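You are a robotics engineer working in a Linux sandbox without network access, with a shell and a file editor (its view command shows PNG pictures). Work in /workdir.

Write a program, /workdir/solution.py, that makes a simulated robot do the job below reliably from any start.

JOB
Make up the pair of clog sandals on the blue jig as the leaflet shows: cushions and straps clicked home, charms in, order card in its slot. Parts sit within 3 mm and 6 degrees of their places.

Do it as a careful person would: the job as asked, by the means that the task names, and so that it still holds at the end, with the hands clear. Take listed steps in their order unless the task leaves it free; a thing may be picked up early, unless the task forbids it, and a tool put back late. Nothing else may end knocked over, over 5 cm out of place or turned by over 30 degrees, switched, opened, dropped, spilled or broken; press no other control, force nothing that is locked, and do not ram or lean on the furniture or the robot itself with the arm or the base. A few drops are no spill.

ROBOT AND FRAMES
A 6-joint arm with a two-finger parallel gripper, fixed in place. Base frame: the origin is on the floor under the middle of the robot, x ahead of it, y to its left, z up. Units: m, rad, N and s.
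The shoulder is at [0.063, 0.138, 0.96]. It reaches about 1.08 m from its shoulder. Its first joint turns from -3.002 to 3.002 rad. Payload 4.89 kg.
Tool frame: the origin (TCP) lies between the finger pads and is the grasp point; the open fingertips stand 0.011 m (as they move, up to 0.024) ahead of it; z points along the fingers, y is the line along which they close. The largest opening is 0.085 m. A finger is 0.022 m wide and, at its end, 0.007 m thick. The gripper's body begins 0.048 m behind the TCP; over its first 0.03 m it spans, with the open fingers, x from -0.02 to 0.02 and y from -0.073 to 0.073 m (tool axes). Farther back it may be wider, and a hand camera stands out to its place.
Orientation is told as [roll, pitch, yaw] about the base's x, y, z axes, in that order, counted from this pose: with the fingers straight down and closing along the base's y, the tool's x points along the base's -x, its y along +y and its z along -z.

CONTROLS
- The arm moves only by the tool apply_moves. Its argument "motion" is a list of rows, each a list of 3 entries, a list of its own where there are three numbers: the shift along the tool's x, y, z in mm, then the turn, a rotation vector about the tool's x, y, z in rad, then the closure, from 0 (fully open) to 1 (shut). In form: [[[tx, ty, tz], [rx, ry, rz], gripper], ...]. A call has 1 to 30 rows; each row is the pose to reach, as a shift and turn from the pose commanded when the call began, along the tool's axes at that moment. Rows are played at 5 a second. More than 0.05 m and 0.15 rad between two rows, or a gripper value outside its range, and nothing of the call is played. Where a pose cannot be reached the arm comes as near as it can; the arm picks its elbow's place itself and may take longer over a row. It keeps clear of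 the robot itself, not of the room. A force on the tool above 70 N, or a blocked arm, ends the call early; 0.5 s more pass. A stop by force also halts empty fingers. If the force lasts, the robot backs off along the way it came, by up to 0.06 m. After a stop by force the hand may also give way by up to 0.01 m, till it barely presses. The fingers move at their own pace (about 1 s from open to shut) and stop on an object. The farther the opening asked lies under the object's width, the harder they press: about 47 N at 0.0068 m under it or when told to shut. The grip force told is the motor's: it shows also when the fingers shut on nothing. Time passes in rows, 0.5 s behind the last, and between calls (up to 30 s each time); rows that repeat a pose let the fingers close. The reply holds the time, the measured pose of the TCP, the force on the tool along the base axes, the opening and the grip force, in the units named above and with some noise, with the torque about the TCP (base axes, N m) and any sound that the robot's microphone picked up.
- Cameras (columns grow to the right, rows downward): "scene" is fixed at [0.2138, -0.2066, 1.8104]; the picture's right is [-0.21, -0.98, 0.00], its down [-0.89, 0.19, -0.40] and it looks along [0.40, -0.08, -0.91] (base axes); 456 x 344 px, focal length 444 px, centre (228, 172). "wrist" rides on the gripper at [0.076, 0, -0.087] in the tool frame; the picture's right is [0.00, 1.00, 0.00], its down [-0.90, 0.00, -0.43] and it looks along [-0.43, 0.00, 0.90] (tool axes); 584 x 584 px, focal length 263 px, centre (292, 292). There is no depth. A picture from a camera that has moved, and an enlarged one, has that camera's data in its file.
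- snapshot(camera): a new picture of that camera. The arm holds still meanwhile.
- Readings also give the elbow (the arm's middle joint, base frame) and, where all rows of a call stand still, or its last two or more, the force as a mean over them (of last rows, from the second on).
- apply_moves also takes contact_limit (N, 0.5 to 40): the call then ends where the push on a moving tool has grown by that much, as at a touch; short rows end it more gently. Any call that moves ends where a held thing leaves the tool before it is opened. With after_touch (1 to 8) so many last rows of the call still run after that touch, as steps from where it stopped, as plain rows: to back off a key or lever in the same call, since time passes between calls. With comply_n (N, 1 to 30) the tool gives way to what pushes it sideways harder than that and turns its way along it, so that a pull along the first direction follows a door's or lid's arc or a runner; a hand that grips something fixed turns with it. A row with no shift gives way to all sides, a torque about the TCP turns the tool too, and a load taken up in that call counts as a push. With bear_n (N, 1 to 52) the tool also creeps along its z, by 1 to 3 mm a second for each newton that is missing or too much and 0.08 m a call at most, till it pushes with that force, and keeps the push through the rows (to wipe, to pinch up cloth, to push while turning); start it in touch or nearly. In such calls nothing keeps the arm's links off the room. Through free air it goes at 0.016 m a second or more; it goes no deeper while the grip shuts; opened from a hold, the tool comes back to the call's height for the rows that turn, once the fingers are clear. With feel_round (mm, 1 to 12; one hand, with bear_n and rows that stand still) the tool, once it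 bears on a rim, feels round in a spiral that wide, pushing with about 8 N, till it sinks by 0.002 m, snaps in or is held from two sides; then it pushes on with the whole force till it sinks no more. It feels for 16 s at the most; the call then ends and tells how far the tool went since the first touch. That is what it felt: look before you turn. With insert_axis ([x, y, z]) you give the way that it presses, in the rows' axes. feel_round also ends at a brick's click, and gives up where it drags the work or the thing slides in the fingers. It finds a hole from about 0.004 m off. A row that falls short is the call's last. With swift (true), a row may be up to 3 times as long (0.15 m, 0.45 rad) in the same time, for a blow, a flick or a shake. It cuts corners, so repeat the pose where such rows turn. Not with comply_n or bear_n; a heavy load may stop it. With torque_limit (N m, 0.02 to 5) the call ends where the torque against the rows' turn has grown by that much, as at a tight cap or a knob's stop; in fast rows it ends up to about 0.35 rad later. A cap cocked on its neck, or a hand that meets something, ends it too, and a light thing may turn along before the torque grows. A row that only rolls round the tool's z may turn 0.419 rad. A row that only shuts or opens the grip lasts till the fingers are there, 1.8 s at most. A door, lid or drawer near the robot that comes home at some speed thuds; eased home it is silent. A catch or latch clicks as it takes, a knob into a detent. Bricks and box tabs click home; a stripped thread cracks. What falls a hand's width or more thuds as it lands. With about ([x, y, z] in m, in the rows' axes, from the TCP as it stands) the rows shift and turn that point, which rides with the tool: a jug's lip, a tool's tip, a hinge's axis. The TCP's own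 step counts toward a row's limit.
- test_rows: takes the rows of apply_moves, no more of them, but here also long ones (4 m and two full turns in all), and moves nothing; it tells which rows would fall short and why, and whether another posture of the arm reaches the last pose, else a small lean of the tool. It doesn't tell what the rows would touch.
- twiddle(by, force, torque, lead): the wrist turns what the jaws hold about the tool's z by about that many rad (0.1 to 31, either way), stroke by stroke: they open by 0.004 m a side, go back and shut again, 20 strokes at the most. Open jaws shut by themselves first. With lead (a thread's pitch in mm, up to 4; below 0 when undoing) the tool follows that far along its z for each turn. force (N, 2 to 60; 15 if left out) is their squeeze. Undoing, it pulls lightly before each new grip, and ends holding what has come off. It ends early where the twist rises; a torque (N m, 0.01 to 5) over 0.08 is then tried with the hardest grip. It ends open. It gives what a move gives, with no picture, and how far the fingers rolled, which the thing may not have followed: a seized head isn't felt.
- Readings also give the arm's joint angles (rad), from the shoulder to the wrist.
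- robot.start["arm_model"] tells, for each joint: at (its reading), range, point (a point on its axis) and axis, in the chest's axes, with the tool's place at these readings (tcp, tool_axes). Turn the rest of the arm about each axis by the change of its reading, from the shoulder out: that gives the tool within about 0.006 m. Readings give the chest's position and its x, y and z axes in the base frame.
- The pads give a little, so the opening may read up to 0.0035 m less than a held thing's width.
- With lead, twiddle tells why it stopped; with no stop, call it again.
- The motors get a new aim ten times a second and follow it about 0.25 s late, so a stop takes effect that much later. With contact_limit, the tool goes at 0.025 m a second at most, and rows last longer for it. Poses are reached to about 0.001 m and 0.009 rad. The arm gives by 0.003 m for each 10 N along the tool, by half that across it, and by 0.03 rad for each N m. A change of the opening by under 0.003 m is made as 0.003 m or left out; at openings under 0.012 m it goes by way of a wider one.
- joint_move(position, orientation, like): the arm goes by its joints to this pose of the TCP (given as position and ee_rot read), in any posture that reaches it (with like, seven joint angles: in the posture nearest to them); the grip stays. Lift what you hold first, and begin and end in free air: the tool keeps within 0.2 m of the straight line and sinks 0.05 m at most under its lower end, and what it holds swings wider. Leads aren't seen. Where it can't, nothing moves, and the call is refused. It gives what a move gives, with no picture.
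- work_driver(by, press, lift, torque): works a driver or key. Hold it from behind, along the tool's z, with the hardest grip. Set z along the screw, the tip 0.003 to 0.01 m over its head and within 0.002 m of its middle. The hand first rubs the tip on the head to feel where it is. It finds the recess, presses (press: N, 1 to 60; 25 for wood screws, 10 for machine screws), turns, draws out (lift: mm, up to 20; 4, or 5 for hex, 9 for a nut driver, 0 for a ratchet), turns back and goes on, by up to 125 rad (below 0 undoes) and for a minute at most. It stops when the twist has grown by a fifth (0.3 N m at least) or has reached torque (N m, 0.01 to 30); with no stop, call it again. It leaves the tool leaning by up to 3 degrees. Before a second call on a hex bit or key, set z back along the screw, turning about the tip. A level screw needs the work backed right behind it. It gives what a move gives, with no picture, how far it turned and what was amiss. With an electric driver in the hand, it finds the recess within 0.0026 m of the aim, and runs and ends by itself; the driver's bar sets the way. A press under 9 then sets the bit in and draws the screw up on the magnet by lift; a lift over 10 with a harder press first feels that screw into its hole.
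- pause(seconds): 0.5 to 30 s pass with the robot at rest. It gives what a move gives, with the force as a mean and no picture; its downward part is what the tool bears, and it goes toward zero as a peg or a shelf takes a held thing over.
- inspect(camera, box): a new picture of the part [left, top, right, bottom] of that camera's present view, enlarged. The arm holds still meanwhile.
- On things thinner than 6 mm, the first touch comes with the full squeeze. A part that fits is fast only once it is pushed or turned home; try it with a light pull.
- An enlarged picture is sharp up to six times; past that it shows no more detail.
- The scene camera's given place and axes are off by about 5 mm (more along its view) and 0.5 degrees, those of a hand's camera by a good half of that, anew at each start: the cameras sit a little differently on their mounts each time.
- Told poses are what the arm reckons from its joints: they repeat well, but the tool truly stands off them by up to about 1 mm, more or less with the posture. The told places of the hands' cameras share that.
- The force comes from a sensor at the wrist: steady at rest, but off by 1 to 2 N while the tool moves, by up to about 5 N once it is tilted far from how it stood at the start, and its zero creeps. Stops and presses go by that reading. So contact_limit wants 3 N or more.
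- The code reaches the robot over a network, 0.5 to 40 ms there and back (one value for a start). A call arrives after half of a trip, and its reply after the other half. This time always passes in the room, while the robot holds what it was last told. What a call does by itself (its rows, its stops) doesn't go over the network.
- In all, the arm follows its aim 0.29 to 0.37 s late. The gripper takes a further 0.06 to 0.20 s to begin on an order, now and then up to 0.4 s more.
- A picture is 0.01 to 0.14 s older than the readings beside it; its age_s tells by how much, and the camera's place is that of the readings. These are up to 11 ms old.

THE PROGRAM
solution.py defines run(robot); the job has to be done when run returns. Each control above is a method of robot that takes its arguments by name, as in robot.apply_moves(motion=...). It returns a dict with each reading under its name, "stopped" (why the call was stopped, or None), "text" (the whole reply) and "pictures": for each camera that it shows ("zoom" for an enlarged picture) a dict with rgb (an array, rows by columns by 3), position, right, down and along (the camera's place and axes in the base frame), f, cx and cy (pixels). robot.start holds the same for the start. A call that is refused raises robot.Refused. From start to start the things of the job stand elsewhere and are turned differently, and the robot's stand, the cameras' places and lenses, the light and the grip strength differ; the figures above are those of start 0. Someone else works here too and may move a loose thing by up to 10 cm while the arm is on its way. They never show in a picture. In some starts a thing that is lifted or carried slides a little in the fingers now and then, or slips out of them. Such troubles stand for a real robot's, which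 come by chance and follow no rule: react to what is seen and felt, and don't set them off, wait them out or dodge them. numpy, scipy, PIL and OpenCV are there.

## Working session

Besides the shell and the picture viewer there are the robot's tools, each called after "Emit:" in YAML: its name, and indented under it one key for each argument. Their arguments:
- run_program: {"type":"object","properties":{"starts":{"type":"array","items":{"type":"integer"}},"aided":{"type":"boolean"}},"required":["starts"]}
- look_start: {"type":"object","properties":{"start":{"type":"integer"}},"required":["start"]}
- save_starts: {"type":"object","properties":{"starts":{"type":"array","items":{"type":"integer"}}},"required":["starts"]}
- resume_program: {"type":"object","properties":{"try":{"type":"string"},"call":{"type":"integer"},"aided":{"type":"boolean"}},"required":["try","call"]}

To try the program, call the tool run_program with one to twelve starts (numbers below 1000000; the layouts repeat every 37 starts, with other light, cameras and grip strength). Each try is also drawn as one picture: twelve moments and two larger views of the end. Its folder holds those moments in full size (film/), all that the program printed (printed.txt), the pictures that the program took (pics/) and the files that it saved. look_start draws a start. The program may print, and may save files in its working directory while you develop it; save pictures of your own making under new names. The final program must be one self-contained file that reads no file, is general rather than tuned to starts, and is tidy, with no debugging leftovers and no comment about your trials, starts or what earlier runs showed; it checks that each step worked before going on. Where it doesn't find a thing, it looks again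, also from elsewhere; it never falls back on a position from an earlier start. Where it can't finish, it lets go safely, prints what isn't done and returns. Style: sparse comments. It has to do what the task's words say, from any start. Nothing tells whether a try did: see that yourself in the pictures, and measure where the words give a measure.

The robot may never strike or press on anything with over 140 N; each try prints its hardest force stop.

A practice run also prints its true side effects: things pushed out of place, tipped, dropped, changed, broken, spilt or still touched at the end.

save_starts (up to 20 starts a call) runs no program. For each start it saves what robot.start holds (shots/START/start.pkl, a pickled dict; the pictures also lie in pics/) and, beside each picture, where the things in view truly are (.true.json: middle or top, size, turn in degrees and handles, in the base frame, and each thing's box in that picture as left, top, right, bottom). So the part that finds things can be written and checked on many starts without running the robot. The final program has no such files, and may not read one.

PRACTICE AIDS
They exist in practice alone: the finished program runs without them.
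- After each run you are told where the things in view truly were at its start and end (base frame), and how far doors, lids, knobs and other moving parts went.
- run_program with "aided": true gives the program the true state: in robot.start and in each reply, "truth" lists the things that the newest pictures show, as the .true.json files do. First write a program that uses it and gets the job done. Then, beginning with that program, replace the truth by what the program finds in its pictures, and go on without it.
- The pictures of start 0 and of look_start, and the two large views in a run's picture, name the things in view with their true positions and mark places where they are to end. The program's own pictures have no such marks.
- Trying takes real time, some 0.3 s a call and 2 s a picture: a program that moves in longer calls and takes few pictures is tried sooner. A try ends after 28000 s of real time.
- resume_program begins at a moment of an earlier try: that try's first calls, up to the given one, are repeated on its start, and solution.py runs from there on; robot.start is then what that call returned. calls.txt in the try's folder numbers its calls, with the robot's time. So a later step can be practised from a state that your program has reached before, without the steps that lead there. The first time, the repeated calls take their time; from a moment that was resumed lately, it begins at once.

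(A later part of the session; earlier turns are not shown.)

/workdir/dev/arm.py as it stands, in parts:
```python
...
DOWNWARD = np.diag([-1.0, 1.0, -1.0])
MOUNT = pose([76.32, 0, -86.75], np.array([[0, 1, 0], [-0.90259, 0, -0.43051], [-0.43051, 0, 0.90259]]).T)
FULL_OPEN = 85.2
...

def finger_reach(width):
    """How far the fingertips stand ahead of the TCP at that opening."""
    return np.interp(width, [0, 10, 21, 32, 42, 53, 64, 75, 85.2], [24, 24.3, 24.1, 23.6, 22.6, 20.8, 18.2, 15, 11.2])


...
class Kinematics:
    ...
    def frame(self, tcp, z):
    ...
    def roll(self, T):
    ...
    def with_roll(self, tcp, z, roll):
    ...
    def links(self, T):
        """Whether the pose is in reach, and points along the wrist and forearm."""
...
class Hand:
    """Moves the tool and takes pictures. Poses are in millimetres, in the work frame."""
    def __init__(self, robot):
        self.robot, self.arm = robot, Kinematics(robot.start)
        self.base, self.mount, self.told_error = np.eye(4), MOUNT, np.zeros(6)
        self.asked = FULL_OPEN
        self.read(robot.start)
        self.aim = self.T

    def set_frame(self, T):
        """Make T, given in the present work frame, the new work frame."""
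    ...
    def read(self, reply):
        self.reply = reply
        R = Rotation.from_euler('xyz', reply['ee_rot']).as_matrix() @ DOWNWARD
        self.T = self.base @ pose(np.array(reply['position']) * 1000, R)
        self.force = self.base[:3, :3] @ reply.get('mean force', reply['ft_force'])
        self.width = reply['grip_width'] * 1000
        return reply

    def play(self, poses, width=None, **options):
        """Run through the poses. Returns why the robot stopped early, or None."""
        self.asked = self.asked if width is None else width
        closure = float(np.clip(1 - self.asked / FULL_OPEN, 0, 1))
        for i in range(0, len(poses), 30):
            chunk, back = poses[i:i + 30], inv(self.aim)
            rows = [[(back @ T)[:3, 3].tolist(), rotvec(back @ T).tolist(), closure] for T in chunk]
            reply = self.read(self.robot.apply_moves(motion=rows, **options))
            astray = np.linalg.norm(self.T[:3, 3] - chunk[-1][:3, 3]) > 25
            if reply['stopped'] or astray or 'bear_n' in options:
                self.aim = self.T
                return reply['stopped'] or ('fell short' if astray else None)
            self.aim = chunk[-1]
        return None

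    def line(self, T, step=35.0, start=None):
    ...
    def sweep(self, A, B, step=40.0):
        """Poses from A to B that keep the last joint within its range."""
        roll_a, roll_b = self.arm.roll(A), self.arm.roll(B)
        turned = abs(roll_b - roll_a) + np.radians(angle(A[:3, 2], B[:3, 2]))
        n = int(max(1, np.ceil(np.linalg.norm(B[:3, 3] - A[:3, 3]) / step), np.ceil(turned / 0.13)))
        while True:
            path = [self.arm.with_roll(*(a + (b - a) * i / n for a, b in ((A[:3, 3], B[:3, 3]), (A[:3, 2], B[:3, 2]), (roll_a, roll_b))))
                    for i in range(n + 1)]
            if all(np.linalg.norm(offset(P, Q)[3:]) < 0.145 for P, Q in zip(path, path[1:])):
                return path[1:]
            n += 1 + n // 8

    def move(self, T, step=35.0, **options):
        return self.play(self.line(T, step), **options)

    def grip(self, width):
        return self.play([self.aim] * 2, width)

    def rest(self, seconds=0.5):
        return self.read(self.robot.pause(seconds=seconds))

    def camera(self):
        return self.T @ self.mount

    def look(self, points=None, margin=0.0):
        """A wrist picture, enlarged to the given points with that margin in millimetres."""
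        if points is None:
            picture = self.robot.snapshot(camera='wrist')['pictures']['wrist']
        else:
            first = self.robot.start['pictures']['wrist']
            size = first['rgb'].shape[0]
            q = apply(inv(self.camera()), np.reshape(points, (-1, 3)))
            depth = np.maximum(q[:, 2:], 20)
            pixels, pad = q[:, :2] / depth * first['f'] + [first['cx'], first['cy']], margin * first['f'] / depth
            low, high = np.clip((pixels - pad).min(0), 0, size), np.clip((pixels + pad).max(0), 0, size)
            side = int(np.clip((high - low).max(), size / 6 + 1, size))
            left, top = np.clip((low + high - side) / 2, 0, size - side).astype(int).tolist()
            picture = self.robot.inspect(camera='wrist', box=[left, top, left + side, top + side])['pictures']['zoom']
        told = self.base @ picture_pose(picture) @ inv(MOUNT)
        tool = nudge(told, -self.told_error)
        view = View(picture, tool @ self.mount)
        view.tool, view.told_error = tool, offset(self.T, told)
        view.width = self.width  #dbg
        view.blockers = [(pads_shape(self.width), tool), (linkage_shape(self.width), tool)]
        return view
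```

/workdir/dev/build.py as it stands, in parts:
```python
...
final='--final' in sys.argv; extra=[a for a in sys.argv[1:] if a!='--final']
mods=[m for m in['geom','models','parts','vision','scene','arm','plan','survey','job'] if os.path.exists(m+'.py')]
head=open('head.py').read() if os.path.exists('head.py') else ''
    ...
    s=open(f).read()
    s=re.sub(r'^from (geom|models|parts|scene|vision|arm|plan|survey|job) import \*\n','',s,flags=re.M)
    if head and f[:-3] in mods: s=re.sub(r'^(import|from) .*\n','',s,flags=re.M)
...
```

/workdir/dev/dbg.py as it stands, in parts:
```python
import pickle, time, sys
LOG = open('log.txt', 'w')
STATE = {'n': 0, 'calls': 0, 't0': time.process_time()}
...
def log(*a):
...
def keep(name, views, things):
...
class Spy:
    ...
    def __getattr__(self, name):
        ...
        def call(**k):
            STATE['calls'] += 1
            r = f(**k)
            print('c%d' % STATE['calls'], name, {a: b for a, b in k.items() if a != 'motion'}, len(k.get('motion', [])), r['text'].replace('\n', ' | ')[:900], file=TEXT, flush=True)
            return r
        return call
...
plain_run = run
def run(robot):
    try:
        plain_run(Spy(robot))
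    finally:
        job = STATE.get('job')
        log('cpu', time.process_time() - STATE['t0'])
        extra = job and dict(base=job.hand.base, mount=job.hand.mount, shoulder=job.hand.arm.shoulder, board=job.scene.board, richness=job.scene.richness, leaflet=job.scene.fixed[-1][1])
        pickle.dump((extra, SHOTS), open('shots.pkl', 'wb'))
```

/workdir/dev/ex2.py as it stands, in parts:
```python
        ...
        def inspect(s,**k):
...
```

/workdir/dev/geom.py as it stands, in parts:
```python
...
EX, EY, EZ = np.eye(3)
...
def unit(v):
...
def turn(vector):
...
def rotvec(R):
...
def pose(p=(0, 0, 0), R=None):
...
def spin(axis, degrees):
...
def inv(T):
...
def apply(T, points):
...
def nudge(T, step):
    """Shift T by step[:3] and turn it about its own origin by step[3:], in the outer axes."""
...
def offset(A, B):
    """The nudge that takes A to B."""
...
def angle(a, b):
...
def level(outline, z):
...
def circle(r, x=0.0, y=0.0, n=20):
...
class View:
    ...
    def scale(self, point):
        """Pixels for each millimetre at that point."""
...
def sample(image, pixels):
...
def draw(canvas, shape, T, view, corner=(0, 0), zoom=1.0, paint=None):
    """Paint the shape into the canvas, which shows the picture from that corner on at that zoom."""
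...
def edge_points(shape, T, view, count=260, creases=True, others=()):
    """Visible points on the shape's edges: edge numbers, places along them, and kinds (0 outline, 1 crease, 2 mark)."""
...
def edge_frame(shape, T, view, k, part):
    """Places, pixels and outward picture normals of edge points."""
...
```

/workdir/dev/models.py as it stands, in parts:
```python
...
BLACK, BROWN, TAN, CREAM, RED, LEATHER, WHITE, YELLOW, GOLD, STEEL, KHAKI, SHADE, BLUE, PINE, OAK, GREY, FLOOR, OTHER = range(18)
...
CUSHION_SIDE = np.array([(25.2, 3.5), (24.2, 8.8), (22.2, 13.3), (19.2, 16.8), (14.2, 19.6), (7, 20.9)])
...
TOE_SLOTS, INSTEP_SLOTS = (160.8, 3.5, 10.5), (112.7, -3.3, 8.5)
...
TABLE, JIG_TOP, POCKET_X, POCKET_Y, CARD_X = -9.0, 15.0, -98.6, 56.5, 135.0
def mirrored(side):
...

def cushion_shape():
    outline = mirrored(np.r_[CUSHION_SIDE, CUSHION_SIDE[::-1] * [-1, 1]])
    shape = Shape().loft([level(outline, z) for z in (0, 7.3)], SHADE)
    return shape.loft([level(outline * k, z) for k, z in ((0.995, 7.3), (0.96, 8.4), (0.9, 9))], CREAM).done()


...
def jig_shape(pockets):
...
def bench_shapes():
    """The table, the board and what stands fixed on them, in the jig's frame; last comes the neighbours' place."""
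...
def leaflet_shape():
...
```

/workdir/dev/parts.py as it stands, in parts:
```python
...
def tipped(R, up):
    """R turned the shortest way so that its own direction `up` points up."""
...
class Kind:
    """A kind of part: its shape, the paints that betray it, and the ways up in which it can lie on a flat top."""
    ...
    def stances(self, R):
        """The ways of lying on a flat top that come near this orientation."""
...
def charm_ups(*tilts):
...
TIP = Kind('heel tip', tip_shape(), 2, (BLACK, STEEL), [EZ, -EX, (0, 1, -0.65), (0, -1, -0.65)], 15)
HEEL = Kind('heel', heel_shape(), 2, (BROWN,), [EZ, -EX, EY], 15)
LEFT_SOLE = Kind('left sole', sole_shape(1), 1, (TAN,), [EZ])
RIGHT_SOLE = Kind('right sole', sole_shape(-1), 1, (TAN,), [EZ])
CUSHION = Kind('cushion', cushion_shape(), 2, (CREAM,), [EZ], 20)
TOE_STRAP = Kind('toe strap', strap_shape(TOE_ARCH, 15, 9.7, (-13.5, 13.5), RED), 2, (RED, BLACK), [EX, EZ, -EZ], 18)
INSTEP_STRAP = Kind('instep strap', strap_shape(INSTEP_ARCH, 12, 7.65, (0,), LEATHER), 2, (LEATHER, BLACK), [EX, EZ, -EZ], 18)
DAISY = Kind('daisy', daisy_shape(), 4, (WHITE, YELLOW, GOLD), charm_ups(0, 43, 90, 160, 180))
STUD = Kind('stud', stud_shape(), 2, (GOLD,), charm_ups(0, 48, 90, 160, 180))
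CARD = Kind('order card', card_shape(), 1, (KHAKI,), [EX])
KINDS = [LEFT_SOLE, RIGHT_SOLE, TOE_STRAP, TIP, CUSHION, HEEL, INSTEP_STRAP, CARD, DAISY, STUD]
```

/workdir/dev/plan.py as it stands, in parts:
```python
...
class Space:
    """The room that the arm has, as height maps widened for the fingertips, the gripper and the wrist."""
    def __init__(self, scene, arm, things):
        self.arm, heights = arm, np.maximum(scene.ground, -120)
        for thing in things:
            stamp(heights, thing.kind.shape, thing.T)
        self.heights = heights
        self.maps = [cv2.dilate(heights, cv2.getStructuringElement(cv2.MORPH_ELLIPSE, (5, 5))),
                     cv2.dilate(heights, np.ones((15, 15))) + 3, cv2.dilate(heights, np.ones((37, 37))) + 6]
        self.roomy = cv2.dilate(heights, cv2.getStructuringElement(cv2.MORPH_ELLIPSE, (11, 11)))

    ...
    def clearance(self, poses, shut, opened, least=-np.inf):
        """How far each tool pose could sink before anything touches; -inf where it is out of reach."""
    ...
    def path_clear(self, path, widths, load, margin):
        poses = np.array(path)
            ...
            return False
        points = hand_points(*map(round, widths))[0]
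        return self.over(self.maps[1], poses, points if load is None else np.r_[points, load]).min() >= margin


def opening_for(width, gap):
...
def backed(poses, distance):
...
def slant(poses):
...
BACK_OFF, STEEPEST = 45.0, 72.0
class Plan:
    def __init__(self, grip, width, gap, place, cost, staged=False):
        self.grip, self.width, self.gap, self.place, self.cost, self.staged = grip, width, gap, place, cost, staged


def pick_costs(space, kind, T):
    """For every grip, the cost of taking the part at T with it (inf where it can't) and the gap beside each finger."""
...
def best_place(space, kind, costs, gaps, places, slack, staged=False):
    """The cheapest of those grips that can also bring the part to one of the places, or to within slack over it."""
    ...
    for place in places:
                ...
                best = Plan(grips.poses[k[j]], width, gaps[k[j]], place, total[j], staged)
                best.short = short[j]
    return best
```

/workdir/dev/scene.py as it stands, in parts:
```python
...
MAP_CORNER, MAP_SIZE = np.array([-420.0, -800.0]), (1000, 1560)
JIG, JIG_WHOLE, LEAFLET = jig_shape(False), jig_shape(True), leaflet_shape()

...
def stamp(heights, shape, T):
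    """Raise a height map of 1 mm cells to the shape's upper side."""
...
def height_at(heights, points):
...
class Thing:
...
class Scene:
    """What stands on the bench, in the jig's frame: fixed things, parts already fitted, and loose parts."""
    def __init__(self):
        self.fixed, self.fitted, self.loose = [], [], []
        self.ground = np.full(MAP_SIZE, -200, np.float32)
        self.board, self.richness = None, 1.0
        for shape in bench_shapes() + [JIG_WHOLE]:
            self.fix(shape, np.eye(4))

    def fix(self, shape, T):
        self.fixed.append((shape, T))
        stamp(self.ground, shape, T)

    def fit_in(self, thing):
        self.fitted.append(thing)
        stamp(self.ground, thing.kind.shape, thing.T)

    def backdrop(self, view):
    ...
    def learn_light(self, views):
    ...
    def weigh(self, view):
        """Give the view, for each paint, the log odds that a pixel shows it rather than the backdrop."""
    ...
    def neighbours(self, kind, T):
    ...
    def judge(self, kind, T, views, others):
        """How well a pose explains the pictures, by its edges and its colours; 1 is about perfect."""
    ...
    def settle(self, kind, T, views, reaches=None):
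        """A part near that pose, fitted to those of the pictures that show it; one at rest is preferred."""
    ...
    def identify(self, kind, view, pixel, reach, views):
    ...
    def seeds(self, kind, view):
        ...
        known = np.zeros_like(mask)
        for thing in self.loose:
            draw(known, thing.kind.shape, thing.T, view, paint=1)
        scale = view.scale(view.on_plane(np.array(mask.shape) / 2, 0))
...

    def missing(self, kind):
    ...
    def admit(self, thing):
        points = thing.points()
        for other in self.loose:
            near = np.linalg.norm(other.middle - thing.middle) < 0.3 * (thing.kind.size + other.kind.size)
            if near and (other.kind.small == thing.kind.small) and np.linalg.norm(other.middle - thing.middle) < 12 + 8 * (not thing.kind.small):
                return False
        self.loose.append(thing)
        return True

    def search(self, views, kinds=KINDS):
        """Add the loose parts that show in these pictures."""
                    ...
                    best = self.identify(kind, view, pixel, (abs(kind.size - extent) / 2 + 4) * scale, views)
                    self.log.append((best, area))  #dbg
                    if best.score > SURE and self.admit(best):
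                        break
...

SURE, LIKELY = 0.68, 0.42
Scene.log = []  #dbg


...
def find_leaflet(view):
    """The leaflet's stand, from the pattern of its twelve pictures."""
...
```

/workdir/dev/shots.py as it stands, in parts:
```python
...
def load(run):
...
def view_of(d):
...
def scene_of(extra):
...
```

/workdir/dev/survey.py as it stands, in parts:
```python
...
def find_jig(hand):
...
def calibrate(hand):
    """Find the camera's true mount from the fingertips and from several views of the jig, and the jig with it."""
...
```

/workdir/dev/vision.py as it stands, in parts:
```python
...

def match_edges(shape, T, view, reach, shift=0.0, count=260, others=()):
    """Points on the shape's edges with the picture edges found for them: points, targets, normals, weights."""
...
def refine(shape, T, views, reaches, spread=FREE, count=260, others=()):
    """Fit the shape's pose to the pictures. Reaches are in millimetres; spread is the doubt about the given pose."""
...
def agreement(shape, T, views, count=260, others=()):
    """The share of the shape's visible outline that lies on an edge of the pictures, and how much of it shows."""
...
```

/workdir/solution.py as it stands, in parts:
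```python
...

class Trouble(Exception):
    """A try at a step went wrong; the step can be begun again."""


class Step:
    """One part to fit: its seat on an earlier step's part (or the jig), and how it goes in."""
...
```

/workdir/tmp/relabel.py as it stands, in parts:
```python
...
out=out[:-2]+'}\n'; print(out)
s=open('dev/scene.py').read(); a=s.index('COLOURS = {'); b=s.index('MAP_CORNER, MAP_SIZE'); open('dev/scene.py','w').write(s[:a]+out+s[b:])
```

Emit:
run_program:
  starts: [3]
  aided: true

```text
start 3: the program ran to its end; ended at 143 s after 151 calls; force stops 0; side effects: none; picture: runs/012_start3/film.png
truly, at the start (base frame, m): pinned heel tip middle [0.773, 0.024, 0.771], turned 58.0 degrees; clog heel middle [0.854, -0.091, 0.757], turned 174.0 degrees; left clog sole middle [0.757, -0.127, 0.769], turned -45.0 degrees; daisy charm middle [0.855, -0.279, 0.759], turned 130.0 degrees; pinned heel tip middle [0.288, -0.583, 0.769], turned -83.0 degrees; clog heel middle [0.392, -0.477, 0.757], turned -45.0 degrees; right clog sole middle [0.473, -0.41, 0.769], turned -45.0 degrees; daisy charm middle [0.404, -0.577, 0.759], turned -154.0 degrees; daisy charm middle [0.322, -0.508, 0.759], turned 159.0 degrees; stud charm middle [0.456, -0.65, 0.759], turned -21.0 degrees; order card middle [0.598, -0.534, 0.774], turned -135.0 degrees; heel cushion middle [0.851, 0.056, 0.753], turned -39.0 degrees; heel cushion middle [0.257, -0.453, 0.753], turned -79.0 degrees; toe strap middle [0.979, -0.229, 0.758], turned -45.0 degrees; toe strap middle [0.313, -0.411, 0.764], turned -161.0 degrees; instep strap middle [1.008, -0.095, 0.774], turned -47.0 degrees
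truly, at the end (base frame, m): pinned heel tip middle [0.773, 0.024, 0.771], turned 58.0 degrees; clog heel middle [0.854, -0.091, 0.757], turned 174.0 degrees; left clog sole middle [0.757, -0.127, 0.769], turned -45.0 degrees; daisy charm middle [0.855, -0.279, 0.759], turned 130.0 degrees; pinned heel tip middle [0.288, -0.583, 0.769], turned -83.0 degrees; clog heel middle [0.392, -0.477, 0.757], turned -45.0 degrees; right clog sole middle [0.473, -0.41, 0.769], turned -45.0 degrees; daisy charm middle [0.404, -0.577, 0.759], turned -154.0 degrees; daisy charm middle [0.322, -0.508, 0.759], turned 159.0 degrees; stud charm middle [0.456, -0.65, 0.759], turned -21.0 degrees; order card middle [0.598, -0.534, 0.774], turned -135.0 degrees; heel cushion middle [0.851, 0.056, 0.753], turned -39.0 degrees; heel cushion middle [0.257, -0.453, 0.753], turned -79.0 degrees; toe strap middle [0.979, -0.229, 0.758], turned -45.0 degrees; toe strap middle [0.313, -0.411, 0.764], turned -161.0 degrees; instep strap middle [1.008, -0.095, 0.774], turned -47.0 degrees
hion', 'centre': [0.257, -0.453, 0.753], 'size': [0.05, 0.042, 0.009], 'yaw': -79.0, 'tilt': 0, 'foot_top_z': [0.749, 0.758]}, {'name': 'toe strap', 'centre': [0.979, -0.229, 0.758], 'size': [0.03, 0.082, 0.04], 'yaw': -45.0, 'tilt': 68, 'foot_top_z': [0.736, 0.779]}, {'name': 'toe strap', 'centre': [0.313, -0.411, 0.764], 'size': [0.03, 0.082, 0.04], 'yaw': -161.0, 'tilt': 90, 'foot_top_z': [0.749, 0.779]}, {'name': 'instep strap', 'centre': [1.008, -0.095, 0.774], 'size': [0.024, 0.082, 0.05], 'yaw': -47.0, 'tilt': 0, 'foot_top_z': [0.749, 0.799]}]}
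x
    0.1  0.1  0.1  0.1  0.8  0.7  0.7  0.7  1.2  1.2  1.2  2.1  2.0  2.0  2.0  2.0  1.0  1.0  1.0  1.0  1.0  1.0  1.0 -0.2  0.0
   -0.1  0.0  0.0  0.0 -0.6 -0.6 -0.6 -0.6  0.5  0.4  0.4  0.0  0.0  0.0  0.0  0.0  0.3  0.3  0.3  0.3  0.3  0.3  0.3 -0.1  0.0
   -0.3 -0.3 -0.3 -0.3 -0.1 -0.2 -0.2 -0.2 -0.2 -0.2 -0.2 -0.2 -0.1 -0.1 -0.1 -0.1 -0.3 -0.2 -0.2 -0.2 -0.2 -0.2 -0.2 -0.1 -0.1
y
    0.0  0.0  0.0  0.0  0.3  0.2  0.3  0.3  0.2  0.3  0.3  0.2  0.8  0.8  0.8  0.3  0.4  0.4  0.4  0.3  0.4  0.4  0.4 -0.1 -0.1
    0.0  0.0  0.0  0.0  0.8  0.7  0.8  0.8  0.7  0.8  0.8  0.7  1.9  1.9  1.9  0.8  0.8  0.8  0.8  0.8  0.8  0.8  0.8 -0.4 -0.3
   -0.1 -0.1 -0.1 -0.1 -0.2 -0.2 -0.2 -0.2 -0.2 -0.2 -0.2 -0.2 -0.1 -0.1 -0.1 -0.3 -0.3 -0.3 -0.3 -0.3 -0.3 -0.3 -0.3 -0.1 -0.1
rot x
   -0.1 -0.1 -0.1 -0.1  0.7  0.7  0.7  0.7  0.7  1.2  1.1  2.1  2.0  2.0  2.0  2.0  2.0  0.9  0.9  0.9  0.9  0.9  0.9 -0.5 -0.2
   -0.3 -0.3 -0.3 -0.3 -0.5 -0.5 -0.5 -0.5 -0.5  0.3  0.3  0.1  0.0  0.0  0.0  0.0  0.0  0.4  0.4  0.4  0.4  0.5  0.4 -0.3 -0.4
   -0.1 -0.1 -0.1 -0.1 -0.3 -0.2 -0.2 -0.2 -0.2 -0.1 -0.1  0.3  0.4  0.3  0.4  0.3  0.3  0.0  0.1  0.0  0.0  0.0  0.0 -0.1  0.0
rot y
   -0.3 -0.3  0.1  0.1  0.1  0.1  0.1  0.2  0.2  0.2  0.2  0.2  0.2  0.2  0.2  0.2  0.2  0.2  0.2  0.2  0.1  0.1  0.1  0.1  0.1
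   -0.5 -0.4  0.5  0.4  0.4  0.4  0.4  1.0  1.0  1.0  1.0  1.0  1.0  1.0  1.0  1.0  1.0  1.0  1.0  1.0  0.1  0.1  0.1  0.1  0.1
    0.2  0.1  0.0  0.0  0.0  0.0  0.0  0.1  0.1  0.1  0.1  0.1  0.1  0.1  0.1  0.1  0.1  0.1  0.1  0.1  0.0 -0.1  0.0  0.0  0.0
hop x
    0.1  0.2  0.2  0.3  0.3  0.3  0.4  1.3  1.3  1.4  1.5  1.5  1.5  1.5  1.4  1.5  1.2  1.2  0.7  0.7  0.8  0.8  0.9 -0.2 -0.1
    0.1  0.0  0.0 -0.1 -0.1 -0.2 -0.3  0.0 -0.1 -0.1 -0.1 -0.1 -0.4 -0.5 -0.3 -0.2 -0.4 -0.4 -0.2 -0.3 -0.3 -0.3 -0.4  0.0 -0.1
    0.1  0.0  0.2 -0.2  0.3 -0.2  0.2 -0.2  0.0  0.3  0.7  0.3 -0.2  0.1  0.6  0.0  0.5  0.1  0.1 -0.1  0.2 -0.1  0.2 -0.3  0.3
```

```bash
cd /workdir; cat > dev/ex3.py <<'EOF'
def run(robot):
    hand = Hand(robot)
    T0 = pose([640, -290, 850], DOWNWARD @ turn(EZ * 0.78))
    hand.play(hand.sweep(hand.aim, T0) + [T0] * 2)
    rng = np.random.default_rng(0)
    radial = unit((T0[:3, 3] - hand.arm.shoulder) * [1, 1, 0])
    side = np.cross(EZ, radial)
    def series(name, away, rows):
        out = []
        for k in range(9):
            T = pose(rng.uniform(-1.5, 1.5, 3)) @ T0
            A = nudge(T, np.r_[away[0] * radial + away[1] * side + away[2] * EZ, away[3] * (radial + side + EZ)])
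            hand.play(rows(A, T))
            a = offset(T, hand.T)[:3]
            D = pose(-3 * EZ) @ T
            hand.play([D], contact_limit=5)
            b = offset(D, hand.T)[:3]
            out.append([a @ radial, a @ side, a[2], b @ radial, b @ side, b[2]])
        print(name, 'mean', np.mean(out, 0).round(2), 'sd', np.std(out, 0).round(2))
    series('none', (0, 0, 0, 0), lambda A, T: [T, T])
    series('3,3,3', (3, 3, 3, 0), lambda A, T: [A, A, T, T])
    series('3,3,3 rot', (3, 3, 3, 0.012), lambda A, T: [A, A, T, T])
    series('6,6,6', (6, 6, 6, 0), lambda A, T: [A, A, T, T])
    series('6,6,6 rot', (6, 6, 6, 0.02), lambda A, T: [A, A, T, T])
    series('-6,-6,6 rot', (-6, -6, 6, -0.02), lambda A, T: [A, A, T, T])
    series('6,6,6 rot quick', (6, 6, 6, 0.02), lambda A, T: [A, T])
    series('12,12,12 rot', (12, 12, 12, 0.03), lambda A, T: [A, A, T, T])
EOF
python3 dev/build.py ex3.py
```

```text
1743 lines
```

Emit:
run_program:
  starts: [3]

```text
start 3: the program ran to its end; ended at 164 s after 145 calls; force stops 0; side effects: none; picture: runs/013_start3/film.png
truly, at the start (base frame, m): pinned heel tip middle [0.773, 0.024, 0.771], turned 58.0 degrees; clog heel middle [0.854, -0.091, 0.757], turned 174.0 degrees; left clog sole middle [0.757, -0.127, 0.769], turned -45.0 degrees; daisy charm middle [0.855, -0.279, 0.759], turned 130.0 degrees; pinned heel tip middle [0.288, -0.583, 0.769], turned -83.0 degrees; clog heel middle [0.392, -0.477, 0.757], turned -45.0 degrees; right clog sole middle [0.473, -0.41, 0.769], turned -45.0 degrees; daisy charm middle [0.404, -0.577, 0.759], turned -154.0 degrees; daisy charm middle [0.322, -0.508, 0.759], turned 159.0 degrees; stud charm middle [0.456, -0.65, 0.759], turned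 -21.0 degrees; order card middle [0.598, -0.534, 0.774], turned -135.0 degrees; heel cushion middle [0.851, 0.056, 0.753], turned -39.0 degrees; heel cushion middle [0.257, -0.453, 0.753], turned -79.0 degrees; toe strap middle [0.979, -0.229, 0.758], turned -45.0 degrees; toe strap middle [0.313, -0.411, 0.764], turned -161.0 degrees; instep strap middle [1.008, -0.095, 0.774], turned -47.0 degrees
truly, at the end (base frame, m): pinned heel tip middle [0.773, 0.024, 0.771], turned 58.0 degrees; clog heel middle [0.854, -0.091, 0.757], turned 174.0 degrees; left clog sole middle [0.757, -0.127, 0.769], turned -45.0 degrees; daisy charm middle [0.855, -0.279, 0.759], turned 130.0 degrees; pinned heel tip middle [0.288, -0.583, 0.769], turned -83.0 degrees; clog heel middle [0.392, -0.477, 0.757], turned -45.0 degrees; right clog sole middle [0.473, -0.41, 0.769], turned -45.0 degrees; daisy charm middle [0.404, -0.577, 0.759], turned -154.0 degrees; daisy charm middle [0.322, -0.508, 0.759], turned 159.0 degrees; stud charm middle [0.456, -0.65, 0.759], turned -21.0 degrees; order card middle [0.598, -0.534, 0.774], turned -135.0 degrees; heel cushion middle [0.851, 0.056, 0.753], turned -39.0 degrees; heel cushion middle [0.257, -0.453, 0.753], turned -79.0 degrees; toe strap middle [0.979, -0.229, 0.758], turned -45.0 degrees; toe strap middle [0.313, -0.411, 0.764], turned -161.0 degrees; instep strap middle [1.008, -0.095, 0.774], turned -47.0 degrees
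none mean [0.13 0.15 0.06 0.26 0.18 0.2 ] sd [0.25 0.31 0.21 0.31 0.22 0.24]
3,3,3 mean [0.16 0.24 0.35 0.31 0.15 0.35] sd [0.19 0.25 0.19 0.29 0.34 0.13]
3,3,3 rot mean [-0.12  0.28  0.21  0.02  0.31  0.34] sd [0.18 0.25 0.19 0.16 0.18 0.25]
6,6,6 mean [0.25 0.59 0.58 0.31 0.68 0.59] sd [0.24 0.14 0.22 0.22 0.22 0.15]
6,6,6 rot mean [0.06 0.55 0.84 0.16 0.44 0.46] sd [0.27 0.27 0.19 0.21 0.28 0.22]
-6,-6,6 rot mean [0.12 0.52 0.18 0.17 0.38 0.31] sd [0.09 0.14 0.2  0.15 0.18 0.2 ]
6,6,6 rot quick mean [0.19 0.54 0.51 0.35 0.43 0.61] sd [0.11 0.15 0.13 0.28 0.21 0.16]
12,12,12 rot mean [0.18 0.39 0.6  0.27 0.39 0.48] sd [0.25 0.22 0.24 0.19 0.25 0.13]
```

```bash
cd /workdir
sed -n 105,261p dev/geom.py
```

```text
    def mark(self, ring, normal=EZ, closed=True):
        for a, b in list(zip(ring, np.roll(ring, -1, 0)))[:None if closed else -1]:
            self.lines.append(np.r_[a, b, normal, normal, 2, -1])
        return self

    def done(self):
        self.triangles, self.paints = np.array(self.triangles), np.array(self.paints)
        lines = np.array(self.lines)
        self.a, self.b, self.n1, self.n2 = (lines[:, i:i + 3] for i in (0, 3, 6, 9))
        self.crease, self.paint = lines[:, 12].astype(int), lines[:, 13].astype(int)
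        t = self.triangles
        self.normals = np.cross(t[:, 1] - t[:, 0], t[:, 2] - t[:, 0])
        self.vertices = np.unique(t.reshape(-1, 3).round(3), axis=0)
        volumes = np.linalg.det(t)
        self.centroid = volumes @ t.sum(1) / (4 * volumes.sum())
        return self

    def dust(self, step):
        """Points all over the surface, about that far apart, the corners among them."""
        points = [self.vertices]
        for t in self.triangles:
            n = int(np.linalg.norm(t - np.roll(t, 1, 0), axis=1).max() / step * 1.5) + 1
            points.append(np.array([(i, j, n - i - j) for i in range(n + 1) for j in range(n + 1 - i)]) / n @ t)
        points = np.concatenate(points)
        return points[np.unique(np.rint(points / step), axis=0, return_index=True)[1]]

    def hides(self, eye, points, slack=0.4):
        """Which points this shape hides from the eye, all in the shape's frame."""
        front = np.einsum('ij,ij->i', self.normals, eye - self.triangles[:, 0]) > 0
        t, normals = self.triangles[front] - eye, self.normals[front]
        rays = points - eye
        inside = np.ones((len(points), len(t)), bool)
        for i in range(3):
            inside &= rays @ np.cross(t[:, i], t[:, (i + 1) % 3]).T < 0
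        i, j = np.nonzero(inside)
        part = np.einsum('ij,ij->i', normals[j], t[j, 0]) / np.einsum('ij,ij->i', normals[j], rays[i])
        hidden = np.zeros(len(points), bool)
        hidden[i[(part > 0) & ((1 - part) * np.linalg.norm(rays[i], axis=1) > slack)]] = True
        return hidden


class View:
    """A picture with its camera: T takes camera axes (right, down, along) to the outer frame."""

    def __init__(self, picture, T):
        self.T, self.rgb = T, np.asarray(picture['rgb'])
        self.f, self.centre = picture['f'], np.array([picture['cx'], picture['cy']]) - 0.5
        self.tone = cv2.GaussianBlur((self.rgb.astype(np.float32) / 255) ** 2, (0, 0), 0.9)
        self.blockers, self.odds = [], None

    def project(self, points):
        q = (np.asarray(points, float) - self.T[:3, 3]) @ self.T[:3, :3]
        return q[..., :2] / np.maximum(q[..., 2:], 1e-3) * self.f + self.centre

    def rays(self, pixels):
        q = (np.asarray(pixels, float) - self.centre) / self.f
        return unit(np.concatenate([q, np.ones_like(q[..., :1])], -1) @ self.T[:3, :3].T)

    def on_plane(self, pixels, z):
        rays = self.rays(pixels)
        return self.T[:3, 3] + rays * ((z - self.T[2, 3]) / np.minimum(rays[..., 2:], -1e-3))

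    def contains(self, pixels, border=2):
        size = np.array(self.rgb.shape[1::-1])
        return ((pixels > border) & (pixels < size - 1 - border)).all(-1)

    def scale(self, point):
        """Pixels for each millimetre at that point."""
        return self.f / max((point - self.T[:3, 3]) @ self.T[:3, 2], 1.0)


def sample(image, pixels):
    pixels = pixels.astype(np.float32)
    return cv2.remap(image, pixels[..., 0], pixels[..., 1], cv2.INTER_LINEAR, borderMode=cv2.BORDER_REPLICATE)


def draw(canvas, shape, T, view, corner=(0, 0), zoom=1.0, paint=None):
    """Paint the shape into the canvas, which shows the picture from that corner on at that zoom."""
    T = inv(view.T) @ T
    triangles = apply(T, shape.triangles)
    front = np.nonzero((np.einsum('ij,ij->i', shape.normals @ T[:3, :3].T, triangles[:, 0]) < 0)
                       & (triangles[..., 2].max(1) > NEAREST))[0]
    front = front[np.argsort(-np.linalg.norm(triangles[front].mean(1), axis=1))]

    def pixels(q):
        flat = (q[..., :2] / np.maximum(q[..., 2:], NEAREST) * view.f + view.centre - corner + 0.5) * zoom - 0.5
        return np.int32(flat * 16)

    cut = (triangles[front, :, 2].min(1) < NEAREST).tolist()
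    for i, outline, own, behind in zip(front, pixels(triangles[front]), shape.paints[front].tolist(), cut):
        if behind:
            ring = []
            for a, b in zip(triangles[i], np.roll(triangles[i], -1, 0)):
                ring += [a] if a[2] > NEAREST else []
                ring += [a + (b - a) * (NEAREST - a[2]) / (b[2] - a[2])] if (a[2] > NEAREST) != (b[2] > NEAREST) else []
            outline = pixels(np.array(ring))
        cv2.fillConvexPoly(canvas, outline, own if paint is None else paint, 8, 4)
    return canvas


def edge_points(shape, T, view, count=260, creases=True, others=()):
    """Visible points on the shape's edges: edge numbers, places along them, and kinds (0 outline, 1 crease, 2 mark)."""
    eye = apply(inv(T), view.T[:3, 3])
    sight = unit(eye - shape.a)
    f1, f2 = (np.einsum('ij,ij->i', n, sight) for n in (shape.n1, shape.n2))
    kind = np.where((f1 > 0) != (f2 > 0), 0, -1)
    kind[(shape.crease == 1) & (f1 > 0.1) & (f2 > 0.1) & creases] = 1
    kind[(shape.crease == 2) & (f1 > 0.25)] = 2
    k = np.nonzero(kind >= 0)[0]
    length = np.linalg.norm(view.project(apply(T, shape.a[k])) - view.project(apply(T, shape.b[k])), axis=1)
    length = np.minimum(length, 1500) * np.array([1, 0.6, 1.5])[kind[k]]
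    ends = np.cumsum(length)
    at = (np.arange(count) + 0.5) / count * ends[-1]
    i = np.searchsorted(ends, at)
    part = 1 - (ends[i] - at) / length[i]
    k = k[i]
    points = shape.a[k] + part[:, None] * (shape.b[k] - shape.a[k])
    outer = apply(T, points)
    keep = view.contains(view.project(outer)) & ~shape.hides(eye, points)
    for other, To in [*view.blockers, *others]:
        keep &= ~other.hides(apply(inv(To), view.T[:3, 3]), apply(inv(To), outer))
    return k[keep], part[keep], kind[k[keep]]


def edge_frame(shape, T, view, k, part):
    """Places, pixels and outward picture normals of edge points."""
    along = shape.b[k] - shape.a[k]
    points = apply(T, shape.a[k] + part[:, None] * along)
    pixels = view.project(points)
    tangent = unit(view.project(points + 0.1 * unit(along) @ T[:3, :3].T) - pixels)
    normal = np.c_[-tangent[:, 1], tangent[:, 0]]
    out = view.project(points + 0.1 * (shape.n1[k] + shape.n2[k]) @ T[:3, :3].T) - pixels
    return points, pixels, normal * np.where((normal * out).sum(1) < 0, -1, 1)[:, None]


def find_edges(view, pixels, normal, reach, paints=None):
    """For each point, how far along its normal the likeliest edge lies, and its contrast."""
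    n = int(np.ceil(reach)) + 2
    steps = np.arange(-n, n + 1.0)
    line = pixels[:, None] + steps[:, None] * normal[:, None]
    side = np.c_[-normal[:, 1], normal[:, 0]][:, None] * 1.5
    tone = sum(sample(view.tone, line + s * side) for s in (-1, 0, 1)) / 3
    change = tone[:, 2:] - tone[:, :-2]
    grey = change.mean(2, keepdims=True)
    slope = np.sqrt(grey[..., 0] ** 2 + 2 * ((change - grey) ** 2).sum(2))
    light = (tone[:, 4:] + tone[:, :-4]).mean(2) + 0.03
    left, mid, right = slope[:, :-2], slope[:, 1:-1], slope[:, 2:]
    steps = steps[2:-2]
    contrast = np.where((mid >= left) & (mid > right), mid / light, 0)
    score = contrast / (contrast + 0.15) * np.exp(-0.7 * (steps / reach) ** 2)
    if paints is not None and view.odds is not None:
        for paint in np.unique(paints[paints >= 0]):
            odds = np.tanh(sample(view.odds[paint], line[paints == paint]) / 2)
            score[paints == paint] *= 1 + 0.35 * (odds[:, :-4] - odds[:, 4:])
    i, j = np.arange(len(pixels)), score.argmax(1)
    bend = np.minimum(left[i, j] - 2 * mid[i, j] + right[i, j], -1e-9)
    return steps[j] + np.clip(0.5 * (left[i, j] - right[i, j]) / bend, -0.5, 0.5), contrast[i, j]
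```

```bash
cd /workdir/dev; python3 - <<'EOF'
import re
def sub(f,a,b,n=1):
    s=open(f).read(); assert a in s,(f,a); open(f,'w').write(s.replace(a,b) if n==0 else s.replace(a,b,n))
sub('arm.py','''def finger_reach(width):''','''class Trouble(Exception):
    """Something went wrong; the step can be begun again."""


def finger_reach(width):''')
sub('arm.py','''        self.asked = FULL_OPEN
''','''        self.asked, self.clicks = FULL_OPEN, 0
''')
sub('arm.py','''        self.width = reply['grip_width'] * 1000
        return reply
''','''        self.width = reply['grip_width'] * 1000
        return self.listen(reply)

    def listen(self, reply):
        sounds = reply.get('text', '').partition('heard:')[2]
        self.clicks += 'snap' in sounds or 'click' in sounds
        return reply
''')
sub('arm.py','''        while True:
            path = [self.arm.with_roll''','''        while n < 200:
            path = [self.arm.with_roll''')
sub('arm.py','''            n += 1 + n // 8

''','''            n += 1 + n // 8
        raise Trouble('the wrist cannot turn that way')

    def land(self, T):
        """Come to T exactly. Small corrections drown in the joints' play, so each is made by a hop that moves them all."""
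        out = unit((T[:3, 3] - self.arm.shoulder) * [1, 1, 0])
        aside = out + np.cross(EZ, out) + EZ
        hop = nudge(T, np.r_[3 * aside + EZ, 0.01 * aside])
        for _ in range(4):
            stopped = self.play([hop, hop, T, T])
            miss = offset(T, self.T)
            if stopped or (np.linalg.norm(miss[:2]) < 0.35 and np.linalg.norm(miss[3:]) < 0.004):
                break
            self.aim = nudge(self.aim, 0.75 * miss)
        log('   landed', _, miss[:3], miss[3:] * 57.3)  #dbg
        return stopped

''')
sub('arm.py',"picture = self.robot.snapshot(camera='wrist')['pictures']['wrist']","picture = self.listen(self.robot.snapshot(camera='wrist'))['pictures']['wrist']")
sub('arm.py',"picture = self.robot.inspect(camera='wrist', box=[left, top, left + side, top + side])['pictures']['zoom']","picture = self.listen(self.robot.inspect(camera='wrist', box=[left, top, left + side, top + side]))['pictures']['zoom']")
sub('arm.py','''            reply = self.read(self.robot.apply_moves(motion=rows, **options))
''','''            try:
                reply = self.read(self.robot.apply_moves(motion=rows, **options))
            except self.robot.Refused as refusal:
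                raise Trouble(f'a move was refused: {refusal}')
''')
sub('arm.py','''    def camera(self):
        return self.T @ self.mount

''','''    def holds(self):
        return self.width > self.asked + 0.9

''')
sub('arm.py','inv(self.camera())','inv(self.T @ self.mount)')

sub('models.py','''def cushion_shape():
    outline = mirrored(np.r_[CUSHION_SIDE, CUSHION_SIDE[::-1] * [-1, 1]])
''','''def cushion_shape(stretch=(1, 1)):
    outline = mirrored(np.r_[CUSHION_SIDE, CUSHION_SIDE[::-1] * [-1, 1]]) * stretch
''')

sub('scene.py','''        self.fixed, self.fitted, self.loose = [], [], []
        self.ground = np.full(MAP_SIZE, -200, np.float32)
''','''        self.fixed, self.fitted, self.loose, self.phantoms = [], [], [], []
        self.bare = np.full(MAP_SIZE, -200, np.float32)
''')
sub('scene.py','''        stamp(self.ground, shape, T)

    def fit_in(self, thing):
        self.fitted.append(thing)
        stamp(self.ground, thing.kind.shape, thing.T)
''','''        stamp(self.bare, shape, T)
        self.set_fitted(self.fitted)

    def set_fitted(self, things):
        self.fitted, self.ground = things, self.bare.copy()
        for thing in things:
            stamp(self.ground, thing.kind.shape, thing.T)
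''')
sub('scene.py','''        points = thing.points()
        for other in self.loose:
            near = np.linalg.norm(other.middle - thing.middle) < 0.3 * (thing.kind.size + other.kind.size)
            if near and (other.kind.small == thing.kind.small) and np.linalg.norm(other.middle - thing.middle) < 12 + 8 * (not thing.kind.small):
                return False
        self.loose.append(thing)
        return True
''','''        """Take a find as a loose part, unless it is a known one or has proved false before."""
        def same(other):
            return other.kind.small == thing.kind.small and np.linalg.norm(other.middle - thing.middle) < (12 if thing.kind.small else 20)

        refuted = sum(other.kind is thing.kind and same(other) for other in self.phantoms)
        known = self.loose + [other for other in self.fitted if other.kind is thing.kind]
        if any(map(same, known)) or refuted > (thing.score > SURE):
            return False
        self.loose.append(thing)
        return True

    def review(self, views):
        """Bring the loose parts up to date with these pictures."""
        for thing in list(self.loose):
            hiding = self.fixed[2:] + self.neighbours(thing.kind, thing.T)
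            showing = [view for view in views if agreement(thing.kind.shape, thing.T, [view], 100, hiding)[1] > 0.45]
            if showing:
                found = self.settle(thing.kind, thing.T, showing)
                if found.score < (SURE + LIKELY) / 2:
                    self.loose.remove(thing)
                elif np.linalg.norm(found.middle - thing.middle) > 2:
                    thing.T = found.T
        self.search(views)
''')
sub('scene.py','''        for thing in self.loose:
            draw(known''','''        for thing in self.loose + self.fitted:
            draw(known, thing.kind.shape, thing.T, view, paint=1) if False else None
            draw(known''')
sub('scene.py','''        for thing in self.loose + self.fitted:
            draw(known, thing.kind.shape, thing.T, view, paint=1) if False else None
''','''        for thing in self.loose:
''')
sub('scene.py',"                    self.log.append((best, area))  #dbg\n","")
sub('scene.py',"Scene.log = []  #dbg\n","")

sub('vision.py','''def match_edges(''','''def slips(shape, T, view, pivot, count=3):
    """The likeliest poses of a part that has slid between the pads, from T; all in the tool's frame."""
    k, part, _ = edge_points(shape, T, view, 200, creases=False)
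    if len(k) < 10:
        return []
    points, _, normal = edge_frame(shape, T, view, k, part)
    pitch = max(1.0, 0.5 * view.scale(pivot))
    tone = cv2.GaussianBlur(np.sqrt(view.tone), (0, 0), pitch * 0.7)
    shifts = np.array([(x, 0, z) for x in range(-10, 11) for z in range(-5, 16)], float)
    reach = np.linalg.norm((points - pivot)[:, ::2], axis=1).max()
    found = []
    for tilt in np.arange(-0.45, 0.45, max(1.2 / reach, 0.02)):
        R = turn(EY * tilt)
        pixels = view.project((points - pivot) @ R.T + pivot + shifts[:, None])
        a, b = (sample(tone, pixels + s * pitch * normal) for s in (-1, 1))
        contrast = np.linalg.norm(a - b, axis=2) / ((a + b).mean(2) + 0.1)
        scores = (contrast / (contrast + 0.15)).mean(1)
        found.append((scores.max(), tilt, pose(pivot + shifts[scores.argmax()], R) @ pose(-pivot) @ T))
    best = []
    for _, tilt, P in sorted(found, key=lambda f: -f[0]):
        if len(best) < count and all(abs(tilt - other) * reach > 3 for other, _ in best):
            best.append((tilt, P))
    return [P for _, P in best]


def match_edges(''')
sub('geom.py','''    def project(self, points):''','''    def seen_from(self, frame):
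        view = copy(self)
        view.T, view.blockers = inv(frame) @ self.T, [(shape, inv(frame) @ T) for shape, T in self.blockers]
        return view

    def project(self, points):''')
s=open('geom.py').read(); open('geom.py','w').write('from copy import copy\n'+s)

sub('plan.py','''        return self.over(self.maps[1], poses, points if load is None else np.r_[points, load]).min() >= margin
''','''        return self.over(self.airway, poses, points if load is None else np.r_[points, load]).min() >= margin
''')
sub('plan.py','''        self.roomy =''','''        self.airway = np.maximum(self.maps[1], 46)
        self.roomy =''')
sub('plan.py','''    def __init__(self, grip, width, gap, place, cost, staged=False):
        self.grip, self.width, self.gap, self.place, self.cost, self.staged = grip, width, gap, place, cost, staged
''','''    def __init__(self, grip, width, gap, place, cost, staged):
        self.grip, self.width, self.gap, self.place, self.cost, self.staged = grip, width, gap, place, cost, staged
''')
sub('plan.py',"                best.short = short[j]\n","                best.short = short[j]  #dbg\n")
sub('parts.py',"KINDS = [","JIG_KIND = Kind('jig', jig_shape(True), 1, (BLUE,), [EZ])\nKINDS = [")
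sub('scene.py',"JIG, JIG_WHOLE, LEAFLET = jig_shape(False), jig_shape(True), leaflet_shape()","JIG, LEAFLET = jig_shape(False), leaflet_shape()")
sub('scene.py',"bench_shapes() + [JIG_WHOLE]","bench_shapes() + [JIG_KIND.shape]")
sub('build.py',"'survey','job']","'survey','bench','job']")
sub('build.py',"survey|job)","survey|bench|job)")
EOF
cat > bench.py <<'EOF'
from survey import *

HOME = pose([0, 0, 260], DOWNWARD)
NEAR_SIDES = [(x, side * y) for side in (1, -1) for x, y in ((-90, 240), (-90, 410), (120, 410), (120, 240))[::side]]
ELSEWHERE = [(100, 0), (-110, 0), (-80, -560), (150, -560), (300, -360), (300, 360)]


class Bench:
    """Gets about over the bench and keeps track of what lies on it."""

    def __init__(self, robot):
        self.hand, self.scene, self.space = Hand(robot), Scene(), None

    def map_room(self, *without):
        self.space = Space(self.scene, self.hand.arm, [thing for thing in self.scene.loose if thing not in without])

    def raised(self, T, height):
        T = pose(np.r_[T[:2, 3], max(T[2, 3], height)], T[:3, :3])
        inward = unit((self.hand.arm.shoulder - T[:3, 3]) * [1, 1, 0])
        for _ in range(15):
            if self.hand.arm.links(T)[0]:
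                break
            T = pose(8 * inward) @ T
        return T

    def route(self, A, B, widths, load):
        hand = self.hand
        for height in range(60, 421, 20):
            up, over = self.raised(A, height), self.raised(B, height)
            middle = hand.sweep(up, over)
            if self.space.path_clear([up] + middle, widths, load, 8):
                rise = hand.line(up, start=A) if np.linalg.norm(offset(A, up)) > 1 else []
                fall = hand.line(B, start=over) if np.linalg.norm(offset(B, over)) > 1 else []
                return rise + middle + fall
        return None

    def travel(self, T, width=None, load=None):
        """Go to T through free air."""
        hand = self.hand
        widths = (hand.width, hand.width if width is None else width)
        path = self.route(hand.aim, T, widths, load)
        if path is None:
            home = hand.arm.with_roll(HOME[:3, 3], -EZ, hand.arm.roll(hand.aim) / 2 + hand.arm.roll(T) / 2)
            legs = self.route(hand.aim, home, widths, load), self.route(home, T, widths, load)
            if None in legs:
                raise Trouble('there is no free way')
            path = legs[0] + legs[1]
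        check(hand.play(path + [T], width))
        hand.aim = hand.T

    def gaze(self, point, radius, distance, slants, earlier=(), must=None, hidden_by=None):
        """A picture of that spot from a free place, as far round as may be from the earlier ones."""
        hand, poses, sights = self.hand, [], []
        for off in np.radians(slants):
            for around in np.radians(np.arange(0, 360, 30) if off else [0]):
                axis = turn(EZ * around) @ EY
                sight = turn(axis * off) @ -EZ
                for share in (0.35, 0.7, 1.0) if off else (0,):
                    for yaw in np.radians(np.arange(0, 360, 30)):
                        R = turn(axis * off * share) @ turn(EZ * yaw) @ DOWNWARD
                        poses.append(pose(point - distance * sight - R @ hand.mount[:3, 3], R))
                        sights.append((*sight, off))
        poses, sights = np.array(poses), np.array(sights)
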